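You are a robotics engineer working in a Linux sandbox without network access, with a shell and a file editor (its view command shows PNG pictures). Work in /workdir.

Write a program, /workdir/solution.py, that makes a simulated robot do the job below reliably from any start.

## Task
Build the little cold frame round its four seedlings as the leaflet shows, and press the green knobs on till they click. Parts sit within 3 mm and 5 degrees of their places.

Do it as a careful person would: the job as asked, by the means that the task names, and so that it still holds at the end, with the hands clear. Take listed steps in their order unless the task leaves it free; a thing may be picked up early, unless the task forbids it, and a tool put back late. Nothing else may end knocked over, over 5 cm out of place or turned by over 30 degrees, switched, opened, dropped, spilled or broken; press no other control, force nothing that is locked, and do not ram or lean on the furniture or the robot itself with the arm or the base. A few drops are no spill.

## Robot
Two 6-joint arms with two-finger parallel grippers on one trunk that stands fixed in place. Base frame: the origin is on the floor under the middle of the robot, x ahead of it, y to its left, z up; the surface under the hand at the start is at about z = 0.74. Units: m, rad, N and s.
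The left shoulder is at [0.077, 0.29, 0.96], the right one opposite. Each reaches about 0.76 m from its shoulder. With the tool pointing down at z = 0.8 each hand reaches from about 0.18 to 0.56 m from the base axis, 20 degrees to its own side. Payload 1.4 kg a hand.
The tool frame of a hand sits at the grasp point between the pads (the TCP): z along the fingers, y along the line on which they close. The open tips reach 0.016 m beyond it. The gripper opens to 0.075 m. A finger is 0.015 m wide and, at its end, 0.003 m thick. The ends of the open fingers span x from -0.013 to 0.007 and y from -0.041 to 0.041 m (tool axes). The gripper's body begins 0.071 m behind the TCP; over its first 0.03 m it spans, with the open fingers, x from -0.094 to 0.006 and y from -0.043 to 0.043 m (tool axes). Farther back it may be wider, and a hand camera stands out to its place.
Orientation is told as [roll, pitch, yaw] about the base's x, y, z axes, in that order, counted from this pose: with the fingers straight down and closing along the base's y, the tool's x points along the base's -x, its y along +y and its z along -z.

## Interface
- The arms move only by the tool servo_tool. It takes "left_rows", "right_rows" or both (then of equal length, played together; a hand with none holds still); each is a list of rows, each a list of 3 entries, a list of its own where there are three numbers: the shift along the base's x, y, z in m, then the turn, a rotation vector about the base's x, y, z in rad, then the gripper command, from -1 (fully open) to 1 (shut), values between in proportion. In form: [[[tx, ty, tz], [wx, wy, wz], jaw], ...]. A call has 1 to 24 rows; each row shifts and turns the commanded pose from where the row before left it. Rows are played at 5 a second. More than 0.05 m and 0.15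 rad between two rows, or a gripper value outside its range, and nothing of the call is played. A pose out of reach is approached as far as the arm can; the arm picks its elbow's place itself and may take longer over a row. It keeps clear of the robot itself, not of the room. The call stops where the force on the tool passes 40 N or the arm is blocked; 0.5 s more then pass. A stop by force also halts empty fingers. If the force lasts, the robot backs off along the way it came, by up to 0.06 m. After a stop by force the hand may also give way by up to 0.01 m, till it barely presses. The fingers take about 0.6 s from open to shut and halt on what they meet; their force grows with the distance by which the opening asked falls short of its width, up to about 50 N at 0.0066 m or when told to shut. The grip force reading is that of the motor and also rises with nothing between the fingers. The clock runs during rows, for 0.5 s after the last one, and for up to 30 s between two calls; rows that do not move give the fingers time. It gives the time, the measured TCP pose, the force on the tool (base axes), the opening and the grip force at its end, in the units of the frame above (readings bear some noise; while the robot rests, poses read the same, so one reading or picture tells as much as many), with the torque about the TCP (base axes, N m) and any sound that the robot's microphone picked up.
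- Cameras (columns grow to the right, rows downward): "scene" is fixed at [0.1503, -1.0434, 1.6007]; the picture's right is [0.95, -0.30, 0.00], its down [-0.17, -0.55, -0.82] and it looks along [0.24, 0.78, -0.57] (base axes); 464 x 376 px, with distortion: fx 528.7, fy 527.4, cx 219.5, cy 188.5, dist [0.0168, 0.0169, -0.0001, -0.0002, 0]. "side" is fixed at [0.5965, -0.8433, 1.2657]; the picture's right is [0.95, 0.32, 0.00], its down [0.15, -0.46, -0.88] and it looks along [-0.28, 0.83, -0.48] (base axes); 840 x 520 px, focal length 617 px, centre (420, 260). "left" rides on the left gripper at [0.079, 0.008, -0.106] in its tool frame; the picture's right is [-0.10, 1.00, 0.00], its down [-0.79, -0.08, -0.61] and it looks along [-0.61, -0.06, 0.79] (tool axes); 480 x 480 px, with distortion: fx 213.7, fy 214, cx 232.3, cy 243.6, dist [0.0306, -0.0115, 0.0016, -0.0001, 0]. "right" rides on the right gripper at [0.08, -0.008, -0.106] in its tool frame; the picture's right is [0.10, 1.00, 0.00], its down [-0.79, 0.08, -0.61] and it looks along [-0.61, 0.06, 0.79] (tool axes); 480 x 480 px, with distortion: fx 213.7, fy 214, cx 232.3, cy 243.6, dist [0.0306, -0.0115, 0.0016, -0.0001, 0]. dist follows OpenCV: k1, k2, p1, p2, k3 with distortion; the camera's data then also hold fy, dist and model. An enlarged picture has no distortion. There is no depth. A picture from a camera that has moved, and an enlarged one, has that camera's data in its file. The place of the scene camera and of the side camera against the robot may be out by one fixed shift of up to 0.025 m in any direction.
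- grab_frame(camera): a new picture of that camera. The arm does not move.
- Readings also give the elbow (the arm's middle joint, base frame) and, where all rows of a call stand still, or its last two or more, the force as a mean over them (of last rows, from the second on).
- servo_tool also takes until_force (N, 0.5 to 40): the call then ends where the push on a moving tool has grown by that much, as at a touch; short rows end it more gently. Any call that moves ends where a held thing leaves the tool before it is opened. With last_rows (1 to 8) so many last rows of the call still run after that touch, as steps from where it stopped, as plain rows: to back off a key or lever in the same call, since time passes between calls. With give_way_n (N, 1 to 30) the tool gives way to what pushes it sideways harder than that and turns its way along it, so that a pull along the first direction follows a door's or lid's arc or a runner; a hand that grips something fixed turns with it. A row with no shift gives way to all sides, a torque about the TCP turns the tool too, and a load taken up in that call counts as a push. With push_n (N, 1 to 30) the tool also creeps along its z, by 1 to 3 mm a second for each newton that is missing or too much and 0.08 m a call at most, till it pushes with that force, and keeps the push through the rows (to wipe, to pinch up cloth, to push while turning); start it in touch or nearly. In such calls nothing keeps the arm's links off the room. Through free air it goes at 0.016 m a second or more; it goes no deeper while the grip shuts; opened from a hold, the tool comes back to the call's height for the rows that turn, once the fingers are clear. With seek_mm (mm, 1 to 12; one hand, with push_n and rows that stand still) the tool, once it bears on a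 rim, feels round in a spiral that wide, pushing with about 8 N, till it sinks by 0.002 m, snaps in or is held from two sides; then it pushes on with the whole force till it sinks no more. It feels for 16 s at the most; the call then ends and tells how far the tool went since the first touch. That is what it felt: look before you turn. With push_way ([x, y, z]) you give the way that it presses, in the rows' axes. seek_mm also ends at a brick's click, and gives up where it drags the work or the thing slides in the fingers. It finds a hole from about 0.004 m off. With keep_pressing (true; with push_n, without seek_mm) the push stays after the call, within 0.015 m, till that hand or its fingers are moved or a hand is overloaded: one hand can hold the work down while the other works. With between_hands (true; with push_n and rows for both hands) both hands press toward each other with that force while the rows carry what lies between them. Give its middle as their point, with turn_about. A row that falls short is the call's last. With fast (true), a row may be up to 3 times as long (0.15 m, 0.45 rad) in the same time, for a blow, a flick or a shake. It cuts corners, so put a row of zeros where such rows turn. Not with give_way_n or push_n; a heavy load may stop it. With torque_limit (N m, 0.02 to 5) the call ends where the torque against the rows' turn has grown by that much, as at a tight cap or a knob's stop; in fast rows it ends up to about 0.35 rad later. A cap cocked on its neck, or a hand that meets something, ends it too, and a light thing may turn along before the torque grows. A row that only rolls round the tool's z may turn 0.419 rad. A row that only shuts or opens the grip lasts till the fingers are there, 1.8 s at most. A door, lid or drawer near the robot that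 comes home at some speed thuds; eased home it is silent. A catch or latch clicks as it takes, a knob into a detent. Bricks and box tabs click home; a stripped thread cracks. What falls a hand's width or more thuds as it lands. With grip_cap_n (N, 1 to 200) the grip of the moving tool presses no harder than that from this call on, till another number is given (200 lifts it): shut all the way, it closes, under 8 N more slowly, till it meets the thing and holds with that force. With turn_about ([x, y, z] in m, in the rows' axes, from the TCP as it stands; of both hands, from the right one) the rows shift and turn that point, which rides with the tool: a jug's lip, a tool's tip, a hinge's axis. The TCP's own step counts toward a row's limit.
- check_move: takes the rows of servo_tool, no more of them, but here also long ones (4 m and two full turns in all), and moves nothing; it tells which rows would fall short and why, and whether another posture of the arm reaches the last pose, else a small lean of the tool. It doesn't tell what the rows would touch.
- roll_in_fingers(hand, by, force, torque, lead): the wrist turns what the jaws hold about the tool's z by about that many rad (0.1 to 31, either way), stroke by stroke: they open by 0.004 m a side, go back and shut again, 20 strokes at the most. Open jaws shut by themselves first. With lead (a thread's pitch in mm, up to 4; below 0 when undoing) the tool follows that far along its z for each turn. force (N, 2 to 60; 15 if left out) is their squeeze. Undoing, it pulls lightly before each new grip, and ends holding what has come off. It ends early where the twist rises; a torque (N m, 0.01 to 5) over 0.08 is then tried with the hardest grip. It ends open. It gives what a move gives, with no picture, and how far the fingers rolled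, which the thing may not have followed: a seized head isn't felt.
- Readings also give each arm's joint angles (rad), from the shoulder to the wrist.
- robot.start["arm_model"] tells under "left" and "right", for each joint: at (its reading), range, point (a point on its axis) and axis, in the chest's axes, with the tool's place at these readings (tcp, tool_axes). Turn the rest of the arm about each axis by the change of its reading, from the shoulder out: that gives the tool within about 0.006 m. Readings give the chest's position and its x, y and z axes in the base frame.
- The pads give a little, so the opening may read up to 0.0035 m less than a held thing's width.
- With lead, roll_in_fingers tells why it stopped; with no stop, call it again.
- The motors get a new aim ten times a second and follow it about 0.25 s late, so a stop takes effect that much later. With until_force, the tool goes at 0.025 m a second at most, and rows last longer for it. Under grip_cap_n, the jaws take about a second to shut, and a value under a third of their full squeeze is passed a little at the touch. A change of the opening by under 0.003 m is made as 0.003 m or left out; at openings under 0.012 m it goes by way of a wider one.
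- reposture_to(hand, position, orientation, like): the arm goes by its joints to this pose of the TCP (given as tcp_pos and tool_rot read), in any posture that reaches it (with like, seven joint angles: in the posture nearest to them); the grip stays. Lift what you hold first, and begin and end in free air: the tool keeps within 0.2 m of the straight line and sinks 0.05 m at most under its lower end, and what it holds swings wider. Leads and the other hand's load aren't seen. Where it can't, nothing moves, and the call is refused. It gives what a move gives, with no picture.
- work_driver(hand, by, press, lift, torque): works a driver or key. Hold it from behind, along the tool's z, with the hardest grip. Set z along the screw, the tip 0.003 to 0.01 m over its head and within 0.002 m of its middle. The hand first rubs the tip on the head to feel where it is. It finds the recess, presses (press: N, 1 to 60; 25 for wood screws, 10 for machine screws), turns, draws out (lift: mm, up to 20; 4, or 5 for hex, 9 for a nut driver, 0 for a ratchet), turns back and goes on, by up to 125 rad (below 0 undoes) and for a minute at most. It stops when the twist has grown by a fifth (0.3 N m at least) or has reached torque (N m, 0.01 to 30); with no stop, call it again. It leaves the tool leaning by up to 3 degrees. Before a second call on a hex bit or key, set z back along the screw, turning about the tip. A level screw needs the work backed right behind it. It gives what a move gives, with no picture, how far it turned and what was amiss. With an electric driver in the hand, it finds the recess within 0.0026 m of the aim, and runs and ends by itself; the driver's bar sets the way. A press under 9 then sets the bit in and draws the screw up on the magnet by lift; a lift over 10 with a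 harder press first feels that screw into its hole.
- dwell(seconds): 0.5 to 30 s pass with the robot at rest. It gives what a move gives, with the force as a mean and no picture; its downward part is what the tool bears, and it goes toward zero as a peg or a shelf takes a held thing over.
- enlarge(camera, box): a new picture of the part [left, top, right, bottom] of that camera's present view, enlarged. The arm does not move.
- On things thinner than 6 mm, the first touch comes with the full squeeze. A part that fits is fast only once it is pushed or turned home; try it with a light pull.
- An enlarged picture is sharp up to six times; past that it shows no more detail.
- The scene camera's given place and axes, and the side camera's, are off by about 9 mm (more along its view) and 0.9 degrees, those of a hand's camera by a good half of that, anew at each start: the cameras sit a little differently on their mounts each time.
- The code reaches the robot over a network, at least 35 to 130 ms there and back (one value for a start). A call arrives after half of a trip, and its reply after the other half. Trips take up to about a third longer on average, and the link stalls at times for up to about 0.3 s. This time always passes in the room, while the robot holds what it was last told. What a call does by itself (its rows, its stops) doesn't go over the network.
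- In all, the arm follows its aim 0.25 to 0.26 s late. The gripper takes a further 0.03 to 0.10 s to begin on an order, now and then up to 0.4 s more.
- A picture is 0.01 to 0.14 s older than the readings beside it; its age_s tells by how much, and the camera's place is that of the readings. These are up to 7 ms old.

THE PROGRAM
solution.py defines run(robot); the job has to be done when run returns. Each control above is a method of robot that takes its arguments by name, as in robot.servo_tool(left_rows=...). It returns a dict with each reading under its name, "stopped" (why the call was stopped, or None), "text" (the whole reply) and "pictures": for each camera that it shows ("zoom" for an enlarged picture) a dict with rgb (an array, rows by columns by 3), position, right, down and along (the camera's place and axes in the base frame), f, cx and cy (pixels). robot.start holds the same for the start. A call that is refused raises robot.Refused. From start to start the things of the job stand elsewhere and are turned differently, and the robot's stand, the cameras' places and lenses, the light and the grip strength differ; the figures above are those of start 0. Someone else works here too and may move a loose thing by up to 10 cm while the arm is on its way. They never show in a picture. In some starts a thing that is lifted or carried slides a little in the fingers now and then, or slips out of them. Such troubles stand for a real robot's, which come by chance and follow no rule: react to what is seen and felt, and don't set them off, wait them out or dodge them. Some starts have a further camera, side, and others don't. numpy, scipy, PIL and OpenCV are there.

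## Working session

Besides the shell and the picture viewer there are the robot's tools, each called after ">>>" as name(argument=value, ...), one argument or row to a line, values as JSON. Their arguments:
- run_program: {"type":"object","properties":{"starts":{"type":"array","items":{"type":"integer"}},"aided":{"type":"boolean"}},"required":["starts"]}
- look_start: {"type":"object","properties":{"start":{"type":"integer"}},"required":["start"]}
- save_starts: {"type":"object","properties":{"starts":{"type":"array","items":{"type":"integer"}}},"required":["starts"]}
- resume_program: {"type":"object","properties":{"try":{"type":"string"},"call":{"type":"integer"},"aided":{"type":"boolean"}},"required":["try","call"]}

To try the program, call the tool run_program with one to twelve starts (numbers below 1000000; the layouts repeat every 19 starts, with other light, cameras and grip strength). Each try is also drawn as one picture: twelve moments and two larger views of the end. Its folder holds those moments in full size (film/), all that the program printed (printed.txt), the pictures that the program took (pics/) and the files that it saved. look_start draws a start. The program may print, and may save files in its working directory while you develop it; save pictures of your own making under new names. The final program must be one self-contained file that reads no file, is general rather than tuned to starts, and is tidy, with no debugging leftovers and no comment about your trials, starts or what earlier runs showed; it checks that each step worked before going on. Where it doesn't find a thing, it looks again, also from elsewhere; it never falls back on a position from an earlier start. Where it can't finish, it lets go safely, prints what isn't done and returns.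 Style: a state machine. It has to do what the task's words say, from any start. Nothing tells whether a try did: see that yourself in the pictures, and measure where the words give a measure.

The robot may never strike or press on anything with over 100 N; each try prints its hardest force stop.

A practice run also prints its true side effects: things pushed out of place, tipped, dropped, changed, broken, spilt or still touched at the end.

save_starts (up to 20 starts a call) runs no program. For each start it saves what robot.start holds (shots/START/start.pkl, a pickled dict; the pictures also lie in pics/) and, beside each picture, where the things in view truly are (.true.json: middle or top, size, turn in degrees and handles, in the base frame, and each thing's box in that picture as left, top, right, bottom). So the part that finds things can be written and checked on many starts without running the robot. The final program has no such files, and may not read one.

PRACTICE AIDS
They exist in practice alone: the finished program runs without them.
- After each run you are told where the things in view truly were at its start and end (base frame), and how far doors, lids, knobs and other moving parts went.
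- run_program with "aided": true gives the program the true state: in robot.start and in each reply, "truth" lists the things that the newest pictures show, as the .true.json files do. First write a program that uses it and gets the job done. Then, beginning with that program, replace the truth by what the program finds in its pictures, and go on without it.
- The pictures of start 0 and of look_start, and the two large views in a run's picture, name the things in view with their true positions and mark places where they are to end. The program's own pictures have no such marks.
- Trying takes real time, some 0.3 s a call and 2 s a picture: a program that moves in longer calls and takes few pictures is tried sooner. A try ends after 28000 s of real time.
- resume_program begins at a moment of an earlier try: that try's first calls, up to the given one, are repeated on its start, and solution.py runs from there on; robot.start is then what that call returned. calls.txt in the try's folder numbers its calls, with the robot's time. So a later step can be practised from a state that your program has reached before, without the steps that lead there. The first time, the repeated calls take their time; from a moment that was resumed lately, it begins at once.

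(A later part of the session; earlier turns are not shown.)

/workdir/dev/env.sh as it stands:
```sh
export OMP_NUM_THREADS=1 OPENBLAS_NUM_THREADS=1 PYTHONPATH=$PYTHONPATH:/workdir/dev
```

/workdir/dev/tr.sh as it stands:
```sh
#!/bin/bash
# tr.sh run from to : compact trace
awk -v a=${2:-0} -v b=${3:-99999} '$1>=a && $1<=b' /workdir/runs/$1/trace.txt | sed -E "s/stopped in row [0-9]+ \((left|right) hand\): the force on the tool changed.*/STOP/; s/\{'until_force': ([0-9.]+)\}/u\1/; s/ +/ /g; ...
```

```bash
cd /workdir; cat src/f_plan.py; du -sh runs/* shots pics view dev 2>/dev/null | sort -h | tail -12
```

```text
from e_bench import *

# ----------------------------------------------------------------------------
# How each kind of part is held, where it goes, and which grasp suits a move.
# ----------------------------------------------------------------------------

class Handling:
    """How a kind of part is held and put in; given in millimetres, degrees and newtons.

    styles: (height on the part, offset along it, lean of the hand, depth toward the finger tips, cost).
    Each style is tried from a number of bearings. entry: how far above its seat the part first meets it.
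    spare: how much wider than the part the hand opens. care: the share of the usual room that it leaves round other things.
    """

    def __init__(self, kind, width, styles, bearings, lift, hover=0, entry=0, home=3.5,
                 squeeze=200, spare=16, care=1.0, floor=-100, posts=()):
        height, along, tilt, depth, costs = np.array(styles, float).T
        grasps = shift(along * MM, 0, height * MM) @ turn('y', -tilt * DEG) @ DOWN @ shift(2 * MM, 0, -depth * MM)
        sunk = floor * MM - carry(grasps, FINGER.skin)[..., 2].min(1)
        grasps = shift(z=sunk.clip(0, None)) @ grasps
        around = [Thing(kind, shift(z=1.0))] + [Thing('post', shift(x * MM, 0, 1.0)) for x in posts]
        free = clearance([Thing('palm', shift(z=1.0) @ grasps, shape=PALM)], around) > 6 * MM
        free &= clearance([Thing('finger', shift(z=1.0) @ grasps, shape=FINGER)], around[1:]) > 3 * MM
        self.grasps = turn('z', np.arange(bearings) * 2 * np.pi / bearings) @ grasps[free, None]
        self.costs = (costs + (abs(tilt - 15) / 35) ** 2)[free, None]
        self.width, self.lift, self.hover, self.entry, self.home = np.array([width, lift, hover, entry, home]) * MM
        self.squeeze, self.care, self.opening = squeeze, care, (width + spare) * MM
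        self.turns = range(0, bearings, max(1, round(SHAPES[kind].symmetry / (2 * np.pi) * bearings)))


def styles(heights, offsets, tilts, depths, price=0.0):
    """Every combination; the first height, offset and depth are the best ones."""
    return [(h, a, t, d, 0.3 * (h != heights[0]) + price * abs(a) + 1.0 * (d != depths[0]))
            for h, a, t, d in itertools.product(heights, offsets, tilts, depths)]


TILTS = (-15, 0, 10, 20, 30, 40, 50, 60)
# A far pot is taken by the very finger tips, with the hand as flat as its camera allows.
AT_ARMS_LENGTH = [(43, 0, 64, 11, 1)] + [(43.3, -short, 66, 11, 1.2 + short ** 2 / 12) for short in (0, 2, 4, 6, 8)]
# The flatter the hand, the sooner a knob wedges on its peg.
FROM_ABOVE = [(16, 0, tilt, 6, 0.06 * max(tilt - 30, 0)) for tilt in TILTS[1:]]
HANDLING = {
    'base': Handling('base', 21, styles([-6], [-42, 42], TILTS, [13]), 2, lift=40, floor=-8),
    'pot': Handling('pot', 46, styles([42], [0], TILTS[1:], [2]) + AT_ARMS_LENGTH, 24,
                    lift=60, hover=80, entry=WELL_DEPTH, squeeze=10, care=0.4),
    'post': Handling('post', 22, styles([76, 58], [0], TILTS, [0]), 4, lift=55, hover=60, entry=TENON),
    'short pane': Handling('short pane', 4, styles([82, 64], [0, -20, 20, 35], TILTS, [0], 0.015), 2,
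                           lift=35, hover=125, entry=POST_HEIGHT, posts=(-65, 65)),
    'long pane': Handling('long pane', 4, styles([82, 64], [0, -25, 25, -50, 50], TILTS, [0], 0.015), 2,
                          lift=35, hover=125, entry=POST_HEIGHT, posts=(-95, 95)),
    'frame': Handling('frame', 26, styles([5], [0, -15], TILTS, [13], 0.03), 2, lift=40, hover=40, entry=PEG_TOP - POST_HEIGHT, floor=1.5),
    'knob': Handling('knob', 22, FROM_ABOVE, 24, lift=70, hover=35, entry=11.5, home=5.5, floor=5),
    'lid': Handling('lid', 20, styles([25], [0], TILTS[1:], [3]), 24, lift=55, hover=40, entry=5.7, home=2.5, floor=8)}
HANDLING['frame'].grasps = turn('z', 90 * DEG) @ HANDLING['frame'].grasps
POT_TILTS = (0, 15, 30, 45, 55, 60, 70, 83, 96, 110, 128, -20, -35, -50, -65, -83, -110)
FALLEN = {
    'pot': Handling('pot', 46, styles([42, 28], [0], POT_TILTS, [4, 10]), 24, lift=60, spare=10, care=0.5),
    'post': Handling('post', 22, styles([58, 76, 30], [0], (0, 30, 58, 66, 74, 90, 115, -60, -90, -115), [9.5]), 4,
                     lift=55, spare=10, care=0.5),
    'knob': Handling('knob', 22, styles([16], [0], (0, 25, 50, 83, 110, 130, 148, -50, -83, -110), [10.5, 12.5]), 24,
                     lift=70, spare=10, care=0.5)}


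def handling_at(kind, poses):
    return FALLEN[kind] if kind in FALLEN and np.min(lean(poses)) > LEANING else HANDLING[kind]


def seat_at(x, y, z, yaw=0):
    return shift(x * MM, y * MM, z * MM) @ turn('z', yaw * DEG)


# The leaflet's steps in their order, each with its seats on the base.
SEATS = {'pot': [seat_at(x, y, -WELL_DEPTH) for x, y in WELLS],
         'post': [seat_at(x, y, 0, 180 + 90 * k) for k, (x, y) in enumerate(CORNERS)],
         'short pane': [seat_at(x, 0, 0, 90) for x in (-95, 95)],
         'long pane': [seat_at(0, y, 0) for y in (-65, 65)],
         'frame': [seat_at(0, 0, POST_HEIGHT)],
         'knob': [seat_at(x, y, POST_HEIGHT + FRAME_HEIGHT) for x, y in CORNERS],
         'lid': [seat_at(x, 0, POST_HEIGHT + LEDGE) for x in (-44.5, 44.5)]}


BATCH = 1500


def rate(arm, tools, rise, opening, obstacles=None, care=1.0):
    """What it costs to bring the hand straight down to each of the tool poses; infinite where it can't be done."""
    costs, gap = np.full(tools.shape[:-2], np.inf), (3 * care - 2) * MM
    if costs.size > BATCH:
        batches = np.array_split(tools.reshape(-1, 4, 4), costs.size // BATCH + 1)
        return np.concatenate([rate(arm, batch, rise, opening, obstacles, care) for batch in batches]).reshape(costs.shape)
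    usable = (tools[..., 2, :3] @ HAND_CORNERS.T).min(-1) + tools[..., 2, 3] > TABLE + gap
    joints, slack = arm.posture(shift(z=np.array([0, rise / 2, rise + 0.005])) @ tools[usable][:, None])
    reached = slack.min(-1) > 0.05 * care - 0.02
    usable[usable] = reached
    costs[usable] = 0.08 / slack[reached].min(-1).clip(0.01, None)
    if obstacles is not None and reached.any():
        parts = arm.parts(joints[reached].reshape(-1, 6), opening)
        fingers, rest = [clearance(group, obstacles).reshape(-1, 3).min(1) for group in (parts[:2], parts[2:3] + parts[4:])]
        tight = ramp(fingers, 8 * MM, 0) + 2 * ramp(rest, 25 * MM, 0) + 3 * ((fingers < 1 * MM) | (rest < 5 * MM))
        costs[usable] += np.where((fingers > gap) & (rest > 5 * care * MM), tight, np.inf)
    return costs


class Seat(Node):
    """A place for a kind of part, on the table or in a holder.

    The part comes down from hover and first meets the holder at entry; both are heights above the seat.
    """

    def __init__(self, kind, offset, holder, cost=0.0):
        super().__init__(offset, holder)
        handling, self.part, self.cost = HANDLING[kind], None, cost
        self.hover, self.entry = (handling.hover, handling.entry) if holder else (handling.lift, 0.0)
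        if holder and holder.kind == 'pane rack':
            self.entry = (SLOT_TOP - SLOT_FLOOR) * MM


Move = collections.namedtuple('Move', 'arm thing grasp seat')
RELEASE_GAP = 3 * MM
RELAY, ASTRAY, OUT_OF_REACH = 9.0, 18.0, 40.0
WALLS = ('pot', 'post', 'short pane', 'long pane', 'frame')


def either_way(*sizes):
    return [0, *sizes, *np.negative(sizes)]


# Slides in a holder's own axes: millimetres along x and y, and degrees. A pane can't drag its rack along the slot,
# and it has play in it, so the rack may trail the hand.
TRAIL = np.array([0, 14, 2])
SLIDES = {'base': grid(either_way(14, 28, 42), either_way(14, 28, 42), either_way(9, 17, 25)),
          'pane rack': grid([0], either_way(14, 28, 42, 60, 80, 100), either_way(9, 17, 25, 34, 43, 52))}


def standing(pose):
    """The pose without the little lean that a part has in its holder."""
    return upright(pose, pose[2, 3]) if lean(pose) < LEANING else pose


def pairing_costs(picks, places):
    """For each part and seat the cost of the best grasp for both, or of a relay between two grasps."""
    direct = (picks[..., None, :, :, :] + places).min((-1, -2, -3))
    apart = picks.min((-1, -2, -3)).clip(None, OUT_OF_REACH)[..., None] + places.min((-1, -2, -3)).clip(None, OUT_OF_REACH)
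    return np.minimum(direct, apart + RELAY)


def cheapest_pairing(costs):
    """The least sum over the last two axes (parts and seats) when each part gets a seat of its own."""
    parts, seats = costs.shape[-2:]
    if parts > seats:
        return cheapest_pairing(np.swapaxes(costs, -1, -2))
    return np.min([costs[..., range(parts), order].sum(-1) for order in itertools.permutations(range(seats), parts)], axis=0)


class Planner(Bench):
    def __init__(self, robot):
        super().__init__(robot)
        self.seats, self.failures, self.shifts = {}, [], collections.Counter()
        self.ways_home, self.put_aside = {}, set()

    def lay_out_seats(self):
        self.seats = {kind: [Seat(kind, offset, self.base) for offset in offsets] for kind, offsets in SEATS.items()}

    def top_out(self, top):
        """Once the frame is on its seat, it holds the posts, and the knobs and lids go where it has their places."""
        for seat in self.seats['post'] + self.seats['knob'] + self.seats['lid']:
            seat.offset, seat.parent = inverse(top.offset) @ seat.offset, top.part
            if seat.part:
                seat.part.offset, seat.part.parent = seat.offset, seat.parent

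    def free_seats(self, kind):
        return [seat for seat in self.seats[kind] if seat.part is None]

    def unseat(self, thing):
        for seat in self.seats[thing.kind]:
            if seat.part is thing:
                seat.part = None

    def loose(self, *kinds):
        return [thing for kind in kinds for thing in self.all(kind) if all(seat.part is not thing for seat in self.seats[kind])]

    def fallen(self):
        return [thing for thing in self.loose(*FALLEN) if thing.leans()]

    def ready(self, *kinds):
        return [thing for thing in self.loose(*kinds) if thing not in self.fallen()]

    def fixtures(self, without):
        return [thing for thing in self.things if thing is not without] + [STAND]

    def walls(self):
        return [Thing(kind, seat.pose) for kind in WALLS for seat in self.seats[kind]]

    def lift(self, thing):
        """How far the thing has to be raised to be free."""
        handling = HANDLING[thing.kind]
        return max(handling.lift, handling.hover * (thing.parent is self.base))

    def pick_costs(self, kind, poses, obstacles=None, lift=0.0):
        """Costs by arm, style and bearing, on the last three axes."""
        handling = handling_at(kind, poses)
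        tools = poses[..., None, None, :, :] @ handling.grasps
        costs = [rate(arm, tools, max(lift, handling.lift), handling.opening, obstacles, handling.care) for arm in self.arms]
        return np.stack(costs, -3) + handling.costs

    def picks(self, thing):
        """The costs of picking the thing up now. An arm and a lean of the hand that have failed with it cost more."""
        costs = self.pick_costs(thing.kind, standing(thing.pose), self.fixtures(thing), self.lift(thing))
        tilts = lean(handling_at(thing.kind, thing.pose).grasps)
        for move in self.failures:
            costs[self.arms.index(move.arm)] += 1.5 * (move.thing is thing) * (abs(tilts - lean(move.grasp)) < 5 * DEG)
        return costs

    def place_costs(self, handling, poses, hover, obstacles=None):
        """Costs by arm, style and bearing, with the part turned the best of the ways that look alike."""
        tools = poses[..., None, None, :, :] @ handling.grasps
        costs = np.stack([rate(arm, tools, hover, handling.width + 2 * RELEASE_GAP, obstacles, handling.care) for arm in self.arms], -3)
        return np.min([np.roll(costs, k, -1) for k in handling.turns], axis=0)

    def seat_costs(self, handling, seats, obstacles=None):
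        return self.place_costs(handling, np.array([seat.pose for seat in seats]), seats[0].hover, obstacles)

    def taken(self, seat, thing):
        others = [other for other in self.loose(*SEATS) if other is not thing]
        return clearance([Thing(thing.kind, shift(z=np.linspace(0, seat.hover, 4)) @ seat.pose)], others, table=False).min() < 1 * MM

    def move_of(self, thing, seat, costs):
        arm, style, bearing = np.unravel_index(costs.argmin(), costs.shape)
        return Move(self.arms[arm], thing, handling_at(thing.kind, thing.pose).grasps[style, bearing], seat)

    def table_stops(self, thing, rest=STANDING):
        """Free places on the table for the thing in this way of resting. Tight ones cost more."""
        yaws = (0, 90)[:1 + bool(thing.shape.symmetry)] if rest is STANDING else range(0, 360, 45)
        x, y, yaw = grid(np.arange(0.27, 0.6, 0.03), np.arange(-0.42, 0.48, 0.03), yaws).T
        poses = shift(x, y, TABLE) @ turn('z', yaw * DEG) @ rest
        room = clearance([Thing(thing.kind, poses)], self.fixtures(thing), table=False) * self.on_table(poses) * self.on_table(shift(x, y))
        return [Seat(thing.kind, poses[k], None, 3 * ramp(room[k], 0.032, 0.015)) for k in np.argsort(-room)[:400] if room[k] > 0.015]

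    def stops(self, thing):
        """Places where the thing can be stood on its way."""
        holes = [(seat.offset, self.base) for seat in self.free_seats(thing.kind)]
        if thing.kind == 'post':
            holes += [(seat_at(0, y, BOARD), rack) for rack in self.all('post rack') for y in POST_HOLES]
            holes = [(offset @ turn('z', k * 90 * DEG), holder) for offset, holder in holes for k in range(4)]
        elif 'pane' in thing.kind:
            holes += [(seat_at(0, y, SLOT_FLOOR), rack) for rack in self.all('pane rack') for y in PANE_SLOTS]
        else:
            return self.table_stops(thing)
        stops = [Seat(thing.kind, offset, holder) for offset, holder in holes]
        return [stop for stop in stops if not self.taken(stop, thing)]

    def plan_relay(self, thing, stops, places, coming=()):
        """A move to one of the stops from which the thing gets on at these costs, also once the coming things stand in the way."""
        picks, handling = self.picks(thing), handling_at(thing.kind, thing.pose)
        if not stops or not np.isfinite(picks.min() + places.min()):
            return None
        poses, costs, hover = np.array([stop.pose for stop in stops]), np.array([stop.cost for stop in stops]), stops[0].hover

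        def legs(chosen, obstacles):
            first = picks + self.place_costs(handling, poses[chosen], hover, obstacles)
            second = self.pick_costs(thing.kind, poses[chosen], obstacles and [*obstacles, *coming], hover) + places
            return first, first.min((1, 2, 3)) + second.min((1, 2, 3)) + costs[chosen]

        guesses = np.concatenate([legs(slice(start, start + 50), None)[1] for start in range(0, len(stops), 50)])
        order = np.argsort(guesses)[:np.isfinite(guesses).sum()]
        for start in range(0, min(len(order), 80), 16):
            likely = order[start:start + 16]
            first, totals = legs(likely, self.fixtures(thing))
            if np.isfinite(totals.min()):
                return self.move_of(thing, stops[likely[totals.argmin()]], first[totals.argmin()])
        return None

    def plan_parking(self, thing):
        """A move that stands the thing where it is easy to get at when its turn comes."""
        places = self.seat_costs(HANDLING[thing.kind], self.free_seats(thing.kind) or self.seats[thing.kind]).clip(None, RELAY).mean(0)
        return self.plan_relay(thing, self.stops(thing), places, [] if thing.kind in WALLS else self.walls())

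    def plan_righting(self):
        """A move that stands a fallen part up, or else lays it down so that it is nearer to being stood up."""
        for thing in self.fallen():
            if np.isfinite(self.picks(thing).min()):
                move = self.plan_parking(thing)
                places = self.seat_costs(FALLEN[thing.kind], self.stops(thing)).min(0)
                side_up = turn('z', np.round(np.arctan2(thing.pose[2, 1], -thing.pose[2, 0]) / (np.pi / 2)) * np.pi / 2)
                for rest in RESTS[thing.kind] @ side_up:
                    if not move and LEANING < lean(rest) < max(lean(thing.pose), np.pi / 2) + 10 * DEG:
                        move, places = self.plan_relay(thing, self.table_stops(thing, rest), places), np.zeros_like(places)
                if move and self.shifts[thing] < 8:
                    self.shifts[thing] += 1
                    return move
        return None

    def plan_freeing(self):
        """A move that sets aside a neighbour of a fallen part that no hand can get at."""
        for thing in self.fallen():
            if not np.isfinite(self.picks(thing).min()):
                gaps = {other: clearance([thing], [other], table=False)[0] for other in self.all('pot') + self.ready('knob', 'lid', 'frame')}
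                for other in sorted(gaps, key=gaps.get):
                    move = other is not thing and gaps[other] < 0.025 and self.shifts[other] < 2 and self.plan_parking(other)
                    if move:
                        self.shifts[other] += 2
                        return move
        return None

    def plan_clearing(self):
        """A move that sets aside a knob or a lid that the walls would shut off."""
        for thing in self.ready('knob', 'lid'):
            obstacles = [other for other in self.fixtures(thing) if other.kind not in WALLS] + self.walls()
            if self.free_seats('post') and thing not in self.put_aside and self.pick_costs(thing.kind, thing.pose, obstacles).min() > 2.2:
                move = self.plan_parking(thing)
                if move and self.shifts[thing] < 4:
                    self.shifts[thing] += 1
                    return move
        return None

    def plan_press(self, seat):
        """A move that takes hold of a knob on its peg."""
        costs = self.picks(seat.part)
        if not np.isfinite(costs.min()):
            raise Trouble('no grasp reaches the loose knob')
        return self.move_of(seat.part, seat, costs)

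    def plan_move(self, kind):
        """The move that leaves the rest of the step easiest: near parts and hard seats go first, relays before all."""
        things, seats = self.ready(kind), self.free_seats(kind)
        if not things:
            return None
        staying = [other for other in self.fixtures(None) if other not in things]
        later = pairing_costs(self.pick_costs(kind, np.array([standing(thing.pose) for thing in things]), staying),
                              self.seat_costs(HANDLING[kind], seats, staying))
        options = []
        for (i, thing), (j, seat) in itertools.product(enumerate(things), enumerate(seats)):
            if not self.taken(seat, thing):
                rest = np.delete(np.delete(later, i, 0), j, 1)
                total = 0.7 * later[i, j] + (cheapest_pairing(rest) if rest.size else 0)
                options.append((total + 8 * thing.pose[0, 3] - 0.3 * later[:, j].min(), i, j))
        for _, i, j in sorted(options):
            picks, places = self.picks(things[i]), self.seat_costs(HANDLING[kind], [seats[j]], self.fixtures(things[i]))[0]
            if (picks + places).min() < picks.min() + RELAY:
                return self.move_of(things[i], seats[j], picks + places)
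            move = self.plan_relay(things[i], self.stops(things[i]), places)
            if move:
                return move
        return None

    def plan_fetch(self):
        """A move that takes a knob by its round head, however it lies, to lay it down in the open.

        Beside a wall the hand may sway, or open wide and take the knob off its middle.
        """
        bearing, tilt, sway = grid(range(0, 360, 15), range(-24, 49, 12), either_way(12, 24)).T * DEG
        handling, move, least = HANDLING['knob'], None, np.inf
        for thing, arm, aside in itertools.product(self.loose('knob'), self.arms, either_way(18 * MM)):
            tools = hand_pose(thing.mark(), bearing, tilt) @ turn('x', sway) @ shift(2 * MM, aside, -10 * MM)
            costs = rate(arm, tools, handling.lift, handling.opening + 2 * abs(aside), self.fixtures(thing), 0.5)
            costs += 4 * bool(aside) + 4 * abs(sway) + 2 * abs(tools[:, :3, 1] @ thing.pose[:3, 2])
            for failure in self.failures:
                costs += 3 * (failure.thing is thing) * (norm(step_between(thing.pose @ failure.grasp, tools)[:, 3:]) < 20 * DEG)
            if costs.min() < least and self.shifts[thing] < 7:
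                move, least = Move(arm, thing, inverse(standing(thing.pose)) @ tools[costs.argmin()], None), costs.min()
        if move:
            self.shifts[move.thing] += 1
        return move

    def home(self, holder):
        """Where the base or the rack would stand if it had not been slid."""
        return holder.pose @ self.ways_home.get(holder, np.eye(4))

    def stray(self, holder, poses):
        """How far the poses are from the holder's home, in place and in turn, as shares of how far it may be left."""
        offsets = inverse(self.home(holder)) @ poses
        return np.stack([norm(offsets[..., :2, 3]) / (45 * MM), abs(heading(offsets)) / (27 * DEG)])

    def slides(self, holder):
        """For each slide of the holder, none first: the poses that it gets to at the most and at the least, and the cost."""
        slides = SLIDES[holder.kind]
        x, y, yaw = np.stack([slides, slides - slides.clip(-TRAIL, TRAIL)], 1).T
        poses = holder.pose @ turn('z', yaw * DEG / 2) @ shift(x * MM, y * MM) @ turn('z', yaw * DEG / 2)
        steps = step_between(holder.pose, poses[0])
        group = self.riders(holder)
        others = [other for other in self.things if other not in group]
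        room = np.min([clearance([Thing(part.kind, stepped(holder.pose, share * steps) @ inverse(holder.pose) @ part.pose)
                                  for part in group], others, table=False) for share in (1 / 3, 2 / 3, 1)], axis=0)
        stray = self.stray(holder, poses).max(1)
        costs = 2 + (1.35 if holder is self.base else 0.8) * stray.sum(0) + 0.4 * (0.005 - room).clip(0, None) / MM
        costs += np.where(self.on_table(poses[0]) & (self.shifts[holder] < 7), 3 * bool(self.shifts[holder]), np.inf)
        costs[0] = 0
        return poses, costs + ASTRAY * (stray.max(0) > 1)

    def efforts(self, bases, racks):
        """What the posts, the panes and the frame would cost, for each pose of the base and each slide of the pane rack."""
        total = 0
        for kind in ('post', 'short pane', 'long pane', 'frame'):
            things, seats = self.ready(kind), self.free_seats(kind)
            if things and seats:
                sources = [racks @ standing(thing.offset) if thing.parent in self.all('pane rack') else standing(thing.pose)[None, None]
                           for thing in things]
                picks = self.pick_costs(kind, np.stack(np.broadcast_arrays(*sources), 2))
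                places = self.place_costs(HANDLING[kind], bases[:, None] @ [seat.offset for seat in seats], seats[0].hover)
                total = total + cheapest_pairing(np.array([pairing_costs(picks, place) for place in places]))
        return total.max(1)

    def plan_slide(self, kind):
        """A move that slides the empty base, or the rack by a pane: to bring parts and seats into easy reach, or back home."""
        rack, = self.all('pane rack')
        if len(self.riders(self.base)) == 1:
            holder, handles, (poses, costs), (racks, rack_costs) = self.base, [self.base], self.slides(self.base), self.slides(rack)
            costs += (self.efforts(poses[0], racks) + rack_costs).min(1)
        elif 'pane' in kind:
            holder, handles, (poses, costs) = rack, self.riders(rack)[1:], self.slides(rack)
            costs += self.efforts(self.base.pose[None], poses)[0]
        else:
            return None
        picks = {handle: self.picks(handle) for handle in handles}
        for pose in poses[0, np.argsort(costs)[:(costs < costs[0]).sum()]]:
            grips = {handle: cost + self.pick_costs(handle.kind, pose @ inverse(holder.pose) @ standing(handle.pose))
                     for handle, cost in picks.items()}
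            for handle in sorted(grips, key=lambda handle: grips[handle].min()):
                if np.isfinite(grips[handle].min()):
                    return self.move_of(handle, Node(pose), grips[handle])
        return self.plan_handle(rack, *handles) if holder is rack and len(handles) == 1 else None

    def plan_handle(self, rack, pane):
        """A move that puts the last pane into the nearest slot of a rack that is astray, to slide it back by."""
        stops = [stop for stop in self.stops(pane) if stop.parent is rack]
        nearest = min(stops, key=lambda stop: (self.home(rack) @ stop.offset)[0, 3])
        if self.stray(rack, rack.pose).max() > 1 and norm((nearest.pose - pane.pose)[:3, 3]) > 0.03:
            return self.plan_relay(pane, [nearest], np.zeros(1))
        return None
7.1M	runs/052_start99
7.1M	runs/058_start138
7.1M	runs/058_start139
7.2M	runs/052_start124
7.2M	runs/052_start132
7.2M	runs/058_start137
7.2M	runs/058_start145
158M	shots
885M	runs/058_start135
918M	runs/058_start143
937M	runs/058_start144
999M	runs/058_start142
```

```bash
cd /workdir/dev; . ./env.sh; cat ed.py; cat build.py; cat t1.py; ls ../runs/058_start144/snaps | sort -n | tr '\n' ' ' | tail -c 400; echo; W=170 bash tr.sh 058_start144 900 1100 | grep -v "fit \| off " | head -60
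```

```text
def sub(p,a,b):
    p='/workdir/src/'+[f for f in __import__('os').listdir('/workdir/src') if f.startswith(p+'_')][0] if len(p)==1 else p
    s=open(p).read(); assert a in s,(p,a); open(p,'w').write(s.replace(a,b))
def cut(p,a,b,new):
    p='/workdir/src/'+[f for f in __import__('os').listdir('/workdir/src') if f.startswith(p+'_')][0] if len(p)==1 else p
    s=open(p).read(); i=s.index(a); j=s.index(b,i+1) if b else len(s); open(p,'w').write(s[:i]+new+s[j:])
import glob,re,sys
src=''.join(re.sub(r'^from [a-z]_\w+ import \*\n','\n',open(f).read()) for f in sorted(glob.glob('/workdir/src/[a-z]_*.py')))
for extra in sys.argv[1:]: src+=(extra+'\n') if '=' in extra else open(f'/workdir/dev/{extra}.py').read()
open('/workdir/solution.py','w').write(src); compile(src,'solution.py','exec'); print(src.count('\n'),'lines')
from util import *
for a in '058_start135:741 058_start143:820 058_start142:937 058_start142:840 058_start144:995'.split():
    j=load(f'/workdir/runs/{a.split(":")[0]}/snaps/{a.split(":")[1]}.pkl')[2]; t0=time.time()
    m=j.plan_fetch()
    if m:
        tool=standing(m.thing.pose)@m.grasp; o=off_middle(m.thing,inverse(m.grasp),m.grasp)
        print(a,m.arm.name,tool[:3,2],tool[:3,1],o*1000,rate(m.arm,tool[None],.07,.038+2*abs(o),j.fixtures(m.thing),.5),time.time()-t0)
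    else: print(a,None)
pkl 651.pkl 653.pkl 655.pkl 663.pkl 667.pkl 686.pkl 688.pkl 690.pkl 697.pkl 700.pkl 712.pkl 714.pkl 716.pkl 730.pkl 733.pkl 758.pkl 760.pkl 765.pkl 772.pkl 776.pkl 793.pkl 795.pkl 797.pkl 806.pkl 808.pkl 811.pkl 846.pkl 861.pkl 864.pkl 875.pkl 877.pkl 879.pkl 889.pkl 892.pkl 910.pkl 916.pkl 918.pkl 920.pkl 926.pkl 930.pkl 952.pkl 955.pkl 957.pkl 959.pkl 995.pkl 1030.pkl 1065.pkl 1100.pkl 1136.pkl 
901 l 1 rows u10 at [492.6, 215.2, 903.9] F [-0.5, -0.6, -0.5] w 20.1 g 55.9 
902 l 1 rows u10 at [494.0, 215.1, 904.9] F [4.1, -1.3, 0.0] w 20.1 g 56.2 
903 l 1 rows u10 at [494.0, 214.9, 906.7] F [-1.8, -0.1, -0.3] w 20.1 g 56.2 
904 l 1 rows u10 at [492.6, 215.0, 903.9] F [2.0, -0.8, 0.5] w 20.1 g 55.9 
907 l 1 rows u8 at [492.8, 214.4, 896.2] F [-0.1, 0.0, 0.2] w 20.1 g 55.8 
908 l 1 rows u8 at [493.2, 214.6, 892.0] F [-2.0, 0.3, 1.0] w 20.1 g 56.4 STOP
910 STATE press
911 l 3 rows {} at [493.0, 214.2, 891.1] F [-1.1, 0.7, 3.7] w 20.1 g 56.2 
912 l 3 rows {} at [493.6, 214.7, 889.7] F [-2.2, 0.5, 10.4] w 20.1 g 55.5 
913 l 3 rows {} at [492.4, 215.4, 888.3] F [1.0, 0.2, 17.9] w 20.1 g 55.4 
914 l 3 rows {} at [491.9, 215.0, 887.8] F [-1.3, 0.2, 17.6] w 20.1 g 56.4 [('heard', 'snap')]
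915 l 4 rows {} at [492.6, 215.6, 889.4] F [2.6, 0.1, 8.4] w 20.1 g 56.2 
916 l 3 rows {} at [493.1, 214.5, 890.7] F [-2.4, 1.3, -1.3] w 20.1 g 55.5 
916 STATE release
917 l 1 rows {} at [494.3, 214.5, 891.4] F [1.2, 0.6, 0.2] w 27.9 g 0.0 
918 STATE verify
920 STATE choose mem 475
920 STATE grasp left knob [624.5 243.81 740. ] to [310. 81. 870.] tilt 30
923 l 4 rows u12 at [622.5, 242.1, 757.8] F [-1.1, 0.5, 0.1] w 38.1 g 0.0 
925 l 1 rows {'grip_cap_n': 200} at [623.1, 242.8, 756.4] F [0.6, 0.2, 0.8] w 20.1 g 55.7 
926 STATE carry
930 STATE insert
933 l 2 rows u10 at [310.7, 84.6, 902.8] F [0.5, 0.0, 0.7] w 20.1 g 56.3 
934 l 1 rows u10 at [311.3, 83.8, 901.8] F [-1.4, 2.2, -0.3] w 20.1 g 55.9 
935 l 1 rows u10 at [312.9, 84.0, 902.1] F [-0.7, 0.6, -0.4] w 20.1 g 56.1 
938 l 1 rows u8 at [316.0, 80.9, 896.6] F [-0.2, -0.7, 6.3] w 20.1 g 55.9 
944 l 1 rows u10 at [314.1, 83.1, 903.2] F [-1.5, 1.1, -0.7] w 19.7 g 55.9 
945 l 1 rows u10 at [314.6, 83.9, 903.1] F [-0.8, -0.5, -0.8] w 19.7 g 56.1 
946 l 1 rows u10 at [313.9, 84.1, 903.1] F [-0.9, -0.6, 0.6] w 19.7 g 55.6 
949 l 1 rows u8 at [312.6, 83.9, 891.7] F [1.8, 0.0, 0.9] w 20.1 g 55.6 
950 l 1 rows u8 at [315.4, 81.9, 888.2] F [-0.3, 0.6, 5.2] w 19.7 g 55.9 
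952 STATE press
953 l 3 rows {} at [315.6, 81.5, 888.2] F [-2.1, 1.2, 5.1] w 19.7 g 56.3 
954 l 4 rows {} at [313.6, 82.6, 886.5] F [-0.2, 0.1, 11.9] w 19.7 g 55.6 [('heard', 'snap')]
955 l 5 rows {} at [314.2, 82.6, 887.9] F [2.2, -0.4, 0.4] w 19.7 g 55.8 
955 STATE release
956 l 1 rows {} at [314.0, 82.3, 888.0] F [0.8, -0.7, -0.2] w 27.9 g 0.1 
957 STATE verify
959 STATE choose mem 475
959 TROUBLE no grasp gets the fallen knob up
959 STATE recover
959 STATE choose mem 475
959 STATE survey
991 JUMP 263 find_again base [0.61] 0.4/0.1 [402.68 150.04 762. ] [0. 0. 1.]
991 JUMP 264 find_again post rack [0.52] 1.0/0.0 [ 496.24 -171.43 740.14] [0. 0. 1.]
991 JUMP 265 find_again pane rack [0.72] 0.8/0.0 [548.33 389.39 739.46] [0. 0. 1.]
991 green [555. -10. 750.] 4.17
995 green [560. -10. 745.] 7.69
995 JUMP 266 examine knob [0.75] 3.6/1.2 [566.82 -13.41 745.67] [-0.89 0.45 0.12]
995 seek knob True [566.83 -13.42 749. ] lean 83 False
995 STATE choose mem 475
995 TROUBLE no grasp gets the fallen knob up
995 STATE recover
995 STATE choose mem 475
995 STATE survey
1026 JUMP 268 find_again base [0.64] 0.7/0.0 [403.39 150.2 762. ] [0. 0. 1.]
1026 JUMP 269 find_again post rack [0.66] 0.9/0.2 [ 497.15 -171.18 740.14] [0. 0. 1.]
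1026 JUMP 270 find_again pane rack [0.73] 0.1/0.1 [548.34 389.53 739.46] [0. 0. 1.]
1026 green [555. -10. 750.] 4.26
1030 green [555. -10. 750.] 7.61
```

```bash
cd /workdir; cat src/d_arm.py
```

```text
from c_vision import *

# ----------------------------------------------------------------------------
# The arms: kinematics, solids and motion.
# ----------------------------------------------------------------------------

UPPER_ARM, FOREARM, WRIST, ELBOW_BEND = 0.264, 0.2522, 0.0739, 0.2402
FINGER_TIP = shift(0.044, 0, 0.1664)
LOWER = np.array([-2.583, -1.536, 0.035, -1.536, 0.035, -2.059])
UPPER = np.array([3.019, 2.059, 3.054, 1.536, 3.107, 2.059])
DOWN = turn('y', np.pi)
SHOULDER = shift(z=0.96)
OPEN = 0.075
STIFFNESS = np.array([300, 330, 400, 23, 23, 15])

FINGER_SECTIONS = [((-8, 7), 3, 16), ((-23, 8), 5, -2), ((-40, 10), 8, -20), ((-58, 11), 14, -35),
                   ((-92, 13), 18, -49), ((-92, 13), 18, -62)]
FINGER = Shape([np.vstack([grid(x, (0, y), [z]) for x, y, z in pair]) for pair in zip(FINGER_SECTIONS, FINGER_SECTIONS[1:])], spacing=7)
FINGER_EDGES = Shape([block(1, 1, (-61, -60))],
                     [line((5.95, 2.88, 13), (5.9, 5.6, -2), ANY, 1), line((3, 0, 14.2), (-4, 0, 14.2), ANY, 1),
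                      line((-7.14, 0, 12), (-17.8, 0, 0), ANY, 1), line((4.55, 1.2, 16), (4.55, 1.9, 16), ANY, 0.15)])
PALM = Shape([block((-94, 12), 48, (-95, -53)), drum((-190, 31), (-95, 31), x=-44), block((-14, 70), 12, (-112, -100)),
              carry(shift(79, 0, -106) @ turn('y', -0.66), block(12, 20, 12))], spacing=14)
HAND_CORNERS = np.vstack(FINGER.solids + PALM.solids)
HAND_CORNERS = HAND_CORNERS[ConvexHull(HAND_CORNERS).vertices]
LINKS = [Shape([block(40, 40, (-40, 300))], spacing=40), Shape([block(42, 36, (-30, 280))], spacing=25),
         Shape([block((-92, 36), 36, (-30, 108))], spacing=20)]


def chain(side, joints):
    """Poses of the upper arm, the forearm, the wrist and the tool. The side is 1 on the right and -1 on the left."""
    q = np.moveaxis(joints, -1, 0)
    upper = shift(0.06, -0.3 * side) @ SHOULDER @ turn('z', side * q[0]) @ shift(0.02) @ turn('y', q[1])
    fore = upper @ shift(z=UPPER_ARM) @ turn('y', q[2] - ELBOW_BEND)
    wrist = fore @ shift(z=FOREARM) @ turn('y', q[3] + ELBOW_BEND)
    return upper, fore, wrist, wrist @ shift(z=WRIST) @ turn('x', side * (q[4] - np.pi / 2)) @ turn('z', side * q[5]) @ FINGER_TIP


def solve(side, tool):
    """Joint angles for a pose of the tool, and by how much the arm could stretch farther."""
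    hand = inverse(shift(0.06, -0.3 * side) @ SHOULDER) @ tool @ inverse(FINGER_TIP)
    swing = np.arctan2(hand[..., 1, 3], hand[..., 0, 3])
    hand = turn('z', -swing) @ hand
    sway, pitch = -np.arcsin(hand[..., 1, 2].clip(-1, 1)), np.arctan2(hand[..., 0, 2], hand[..., 2, 2]) % (2 * np.pi)
    roll = heading(turn('x', -sway) @ turn('y', -pitch) @ hand)
    out, up = hand[..., 0, 3] - 0.02 - WRIST * np.sin(pitch), hand[..., 2, 3] - WRIST * np.cos(pitch)
    span = np.hypot(out, up)
    elbow = np.arccos(((span ** 2 - UPPER_ARM ** 2 - FOREARM ** 2) / (2 * UPPER_ARM * FOREARM)).clip(-1, 1))
    lift = np.arctan2(out, up) - np.arctan2(FOREARM * np.sin(elbow), UPPER_ARM + FOREARM * np.cos(elbow))
    joints = [side * swing, lift, elbow + ELBOW_BEND, pitch - lift - elbow - ELBOW_BEND, side * sway + np.pi / 2, side * roll]
    return np.stack(joints, -1), UPPER_ARM + FOREARM - span


def hand_pose(point, bearing, tilt):
    """The tool at the point, leaning from the vertical so that the fingers point toward the bearing."""
    return shift(*np.moveaxis(np.asarray(point), -1, 0)) @ turn('z', bearing) @ turn('y', -tilt) @ DOWN


def finger_poses(opening):
    return shift(y=opening / 2), shift(y=-opening / 2) @ np.diag([1.0, -1.0, 1.0, 1.0])


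STAND = Thing('stand', np.eye(4), shape=Shape([block((-170, 167), 440, (810, 862)), block((-75, 0), 40, (860, 1600)),
                                               block((10, 110), (250, 350), (860, 1000)),
                                               block((10, 110), (-350, -250), (860, 1000))], spacing=200))

# What the readings leave out: joint offsets, the joints' give under the hand's weight, the seat of the
# camera, a steady shift of the hand, and the tilt of the arm's mount.
OFFSETS, GIVE, CAMERA_SEAT, HAND_SHIFT, ARM_TILT = slice(0, 6), slice(6, 10), slice(10, 16), slice(16, 19), slice(19, 21)
ERROR_SIZES = np.array([0.02, 0.02, 0.02, 0.05, 0.025, 0.035] + [0.012, 0.012, 0.02, 0.04] + [0.004, 0.004, 0.009] + [0.008] * 3
                       + [0.015, 0.007, 0.01] + [0.01, 0.01])
USUAL_GIVE = np.array([0.018, 0.004, 0.03, 0.07])
ELBOW_PLAY = 0.13


def shifted(side, joints, step):
    """The joints with the hand shifted by a small step. A nearly stretched elbow follows only part of the way."""
    moved = solve(side, shift(*step) @ chain(side, joints)[3])[0]
    bending = (moved - joints)[..., 2:3]
    return moved + (bending - bending.clip(-ELBOW_PLAY, ELBOW_PLAY)) * (0, 0.5, -1, 0.5, 0, 0)


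def levers(side, joints):
    """How far the hand's weight hangs out from each of the four joints that bear it."""
    upper, fore, wrist, tool = chain(side, joints)
    weight = (tool @ shift(-0.04, 0, -0.1))[..., :3, 3]
    pivots = [(upper, 1), (fore, 1), (wrist, 1), (wrist @ shift(z=WRIST), 0)]
    return np.stack([np.cross(pose[..., :3, axis], weight - pose[..., :3, 3])[..., 2] * (-1 if axis else -side)
                     for pose, axis in pivots], -1)


class Hand(Node):
    """Where the tool is, and how far it may be off from there: the farther, the more the elbow is stretched."""

    def __init__(self, pose, elbow):
        super().__init__(pose)
        self.doubt = (1 + 2.5 * ramp(elbow, 0.9, 0.45)) * spread(1.5, 1.5, 1.0, 0.3, 0.3, 0.3, about=shift(0.05, 0, -0.1))


class Arm:
    """One arm. Joints and poses are the true ones, as far as the calibration knows, unless named as read.

    The hand is a node at the tool, made anew after each move; views and the held thing ride on it.
    """

    def __init__(self, robot, name):
        self.robot, self.name, self.side = robot, name, 1 if name == 'right' else -1
        self.reading, self.errors = robot.start, np.zeros(len(ERROR_SIZES))
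        self.lens = {key: robot.start['pictures'][name][key] for key in ('f', 'cx', 'cy')}
        self.size = robot.start['pictures'][name]['rgb'].shape[0]
        self.first_joints = self.read_joints()
        self.given_mount = inverse(chain(self.side, self.first_joints)[3]) @ camera_pose(robot.start['pictures'][name])
        self.opening, self.table_colour, self.held, self.heard = self.read('width'), None, None, ''
        self.postures = self.sample_postures()
        self.renew_hand()

    def read(self, key):
        return self.reading[f'{self.name}_{key}']

    def read_joints(self):
        return np.delete(self.read('joint angles'), 2)

    def bend(self, joints, errors):
        sag = levers(self.side, joints) * (USUAL_GIVE + errors[GIVE])
        return errors[OFFSETS] + np.insert(sag, [0, 4], 0, axis=-1)

    def true_joints(self, read_joints, errors):
        joints = shifted(self.side, read_joints, errors[HAND_SHIFT])
        return joints + self.bend(joints, errors)

    @staticmethod
    def seat(errors):
        return SHOULDER @ twist([0, 0, 0, *errors[ARM_TILT], 0]) @ inverse(SHOULDER)

    def tool_at(self, read_joints, errors):
        return self.seat(errors) @ chain(self.side, self.true_joints(read_joints, errors))[3]

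    def mount_at(self, errors):
        return self.given_mount @ twist(errors[CAMERA_SEAT])

    @property
    def joints(self):
        return self.true_joints(self.read_joints(), self.errors)

    @property
    def mount(self):
        return self.mount_at(self.errors)

    def renew_hand(self):
        self.hand = Hand(self.frames(self.joints)[3], self.joints[2])
        if self.held:
            self.held.parent = self.hand

    def frames(self, joints):
        return [self.seat(self.errors) @ pose for pose in chain(self.side, joints)]

    def as_read(self, joints):
        return shifted(self.side, joints - self.bend(joints - self.errors[OFFSETS], self.errors), -self.errors[HAND_SHIFT])

    def slack(self, joints):
        """The least angle left to a joint's stop or to the stretched elbow."""
        aims = np.stack([self.as_read(joints), joints - self.errors[OFFSETS]])
        return np.minimum(np.minimum(aims - LOWER, UPPER - aims).min(-1), (aims[..., 2] - ELBOW_BEND) / 2 - 0.08).min(0)

    def posture(self, tool):
        """Joints for a pose of the tool, and their slack, which is below 0 where the pose is out of reach."""
        joints, spare = solve(self.side, inverse(self.seat(self.errors)) @ tool)
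        return joints, np.where(spare > 0, self.slack(joints), spare - 0.1)

    def sample_postures(self):
        """A stock of postures over the table to choose viewpoints from."""
        draw = np.random.default_rng(0).uniform((-1.2, 0.18, 0.83, -2.1, -0.3, -0.6), (1.4, 0.6, 1.16, 2.1, 0.9, 0.6), (40000, 6))
        swing, radius, height, bearing, tilt, sway = draw.T
        swing = swing * self.side
        points = np.stack([0.06 + radius * np.cos(swing), radius * np.sin(swing) - 0.3 * self.side, height], 1)
        joints, slack = self.posture(hand_pose(points, swing + bearing, tilt) @ turn('x', sway))
        return joints[(slack > 0.12) & (joints[:, 2] > 0.85) & (points[:, 0] > 0.22) & (abs(points[:, 1]) < 0.5)]

    def cameras(self, postures):
        return self.frames(postures)[3] @ self.mount

    def in_sight(self, postures, points):
        """For each posture and point: whether the camera has it clear of the fingers, and how far away it is."""
        cameras = self.cameras(postures)
        pixels = project(self.lens, cameras, points)[0] / self.size
        limit = np.clip(0.42 + 0.9 * (abs(pixels[..., 0] - 0.5) - 0.15), 0.42, 0.6)
        shown = (abs(pixels[..., 0] - 0.5) < 0.46) & (pixels[..., 1] > 0.04) & (pixels[..., 1] < limit)
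        return shown, norm(points - cameras[:, None, :3, 3])

    def parts(self, joints=None, opening=None):
        """The fingers, the palm and the links, as things."""
        *links, tool = self.frames(self.joints if joints is None else joints)
        fingers = finger_poses(max(self.read('width'), self.opening) if opening is None else opening)
        return ([Thing('finger', tool @ pose, shape=FINGER) for pose in fingers] + [Thing('palm', tool, shape=PALM)]
                + [Thing('link', pose, shape=shape) for pose, shape in zip(links, LINKS)])

    def servo(self, rows, **options):
        try:
            self.reading = self.robot.servo_tool(**{f'{self.name}_rows': rows}, **options)
        except self.robot.Refused as refusal:
            return str(refusal)
        self.heard += str(self.reading.get('heard') or '')
        self.renew_hand()
        return self.reading['stopped']

    def play(self, steps, speed=1.0, **options):
        """Plays steps of the commanded pose. Tells why the arm stopped, if it did."""
        jaw = float(np.clip(1 - 2 * self.opening / OPEN, -1, 1))
        rows = []
        for step in steps:
            count = int(max(norm(step[:3]) / 0.049, norm(step[3:]) / 0.147) / speed) + 1
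            rows += [[(step[:3] / count).tolist(), (step[3:] / count).tolist(), jaw]] * count
        for first in range(0, len(rows), 24):
            stop = self.servo(rows[first:first + 24], **options)
            if stop:
                return stop
        return None

    def steps_through(self, postures):
        poses = chain(self.side, self.as_read(np.vstack([self.joints, postures])))[3]
        return step_between(poses[:-1], poses[1:])

    def swing(self, legs):
        """Straight moves of the joints from posture to posture, with a short rest between them."""
        stations, postures = [self.joints, *legs], []
        for start, end in zip(stations, stations[1:]):
            path = np.linspace(start, end, 200)
            steps = self.steps_through(path)[1:]
            rows = np.cumsum(np.maximum(norm(steps[:, :3]) / 0.044, norm(steps[:, 3:]) / 0.132))
            cuts = np.searchsorted(rows, np.linspace(0, rows[-1], int(rows[-1]) + 2)[1:-1])
            postures += [*path[cuts + 1], end, end]
        return self.play(self.steps_through(postures[:-1]))

    def glide(self, steps, **options):
        """Straight moves of the hand; each step counts from where it is now."""
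        return self.play(self.steps_through(self.posture(stepped(self.frames(self.joints)[3], steps))[0]), 0.6, **options)

    def bring(self, tool, **options):
        """Takes the hand to a pose near by, sideways before downward, and nudges it till the readings show it there."""
        step = step_between(self.hand.pose, tool)
        goal = stepped(self.frames(self.joints)[3], step)
        stop = self.glide([step * (1, 1, 0, 1, 1, 1), step] if step[2] < -0.01 else [step], **options)
        for _ in range(3):
            step = step_between(self.hand.pose, goal)
            if stop or norm(step * (1, 1, 0.3, 0.06, 0.06, 0.06)) < 0.7 * MM:
                break
            stop = self.glide([step * (0.7, 0.7, 0.4, 0.7, 0.7, 0.7)], **options)
        return stop

    def rise(self, height, **options):
        return self.glide([[0, 0, height, 0, 0, 0]], **options)

    def load(self):
        return self.read('wrist_force')[2]

    def bear(self, force, anchor):
        """Presses straight down with about this force and keeps the hand over the anchor pose.

        Each joint is led by as much as it will give; else the soft wrist would swerve and drag the work along.
        """
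        tool = self.frames(self.joints)[3]
        lifts = (self.frames(self.joints + 1e-4 * np.eye(6))[3][:, 2, 3] - tool[2, 3]) / 1e-4
        lead = np.clip(self.load() - force, -6, 12) * lifts / STIFFNESS
        over = stepped(tool, step_between(tool, anchor) * (0.6, 0.6, 0, 0.6, 0.6, 0.6))
        return self.play([*self.steps_through([self.posture(over)[0] + lead]), *np.zeros((2, 6))], 0.15)

    def snap(self, points, margin):
        """A picture without distortion from the hand's camera, enlarged to the points and a margin in pixels."""
        low, high = np.zeros(2), np.full(2, float(self.size))
        if points is not None:
            pixels = project(self.lens, self.hand.pose @ self.mount, points)[0].clip(0, self.size)
            half = np.clip(np.ptp(pixels, axis=0).max() / 2 + margin, 50, self.size / 2)
            middle = np.clip((pixels.min(0) + pixels.max(0)) / 2, half, self.size - half)
            low, high = middle - half, middle + half
        return self.robot.enlarge(camera=self.name, box=[int(v) for v in (*low, *high)])['pictures']['zoom']

    def grip(self, opening, **options):
        self.opening = opening
        self.play(np.zeros((1, 6)), **options)

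    def room(self, joints, obstacles, table=True):
        """How far the hand, the wrist, the forearm and the held thing keep from the obstacles."""
        parts = self.parts(joints)
        if self.held:
            parts.append(Thing(self.held.kind, parts[2].pose @ self.held.offset))
        return clearance(parts[:3] + parts[4:], obstacles, table)

    def route(self, goal, obstacles, margin=0.015):
        """The shortest chain of straight joint moves to the goal that keeps clear, or None."""
        ends, weights = np.stack([self.joints, goal]), np.array([3, 3, 2, 1.3, 1, 0.7])
        tight = self.room(ends, obstacles)

        def tilt(path):
            return lean(self.frames(path)[3] @ self.held.offset) if self.held else np.zeros(1)

        def clear(path):
            away = norm(self.frames(path)[3][:, None, :3, 3] - self.frames(ends)[3][:, :3, 3])
            needed = np.minimum((tight - 0.002 + 0.2 * (away - 0.015).clip(0, None)).min(1), margin)
            return (self.room(path, obstacles) >= needed) & (tilt(path) < max(25 * DEG, 1.5 * tilt(ends).max()))

        def passable(start, end):
            count = int(norm((end - start) * weights) / 0.1) + 3
            path = np.linspace(start, end, count)
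            return all(clear(path[k::4]).all() for k in (2, 0, 1, 3) if k < count)

        if passable(*ends):
            return [goal]
        random = np.random.default_rng(0)
        lifts = np.array([[0.02], [0.06], [0.12]])
        lifted = np.vstack([*self.posture(shift(z=lifts) @ self.frames(ends)[3])[0], *(ends - lifts[..., None] * (0, 2, 0, 0, 0, 0))])
        for scatter in (0.06, 0.15, 0.3):
            blend = random.uniform(-0.3, 1.3, (150, 1)).clip(0, 1)
            nodes = ends[0] + blend * (ends[1] - ends[0]) + random.normal(0, scatter, (150, 6)) / weights * 2
            nodes[:, 1:3] -= random.uniform(0, 0.25 + scatter, (150, 2)) * (1, 0.5)
            nodes = np.vstack([lifted, nodes])
            nodes = nodes[self.slack(nodes) > 0.02]
            nodes = np.vstack([ends, nodes[clear(nodes)][:60]])
            lengths, checked = norm((nodes[:, None] - nodes) * weights) + 0.5, {(0, 1): False}
            lengths[0, 1] = np.inf
            while len(checked) < 250:
                before = dijkstra(lengths, indices=0, return_predecessors=True)[1]
                order = [1]
                while order[0] > 0:
                    order.insert(0, before[order[0]])
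                if order[0] < 0:
                    break
                for leg in zip(order, order[1:]):
                    if leg not in checked:
                        checked[leg] = passable(*nodes[list(leg)])
                    if not checked[leg]:
                        lengths[leg] = np.inf
                        break
                else:
                    return list(nodes[order[1:]])
        return None
```

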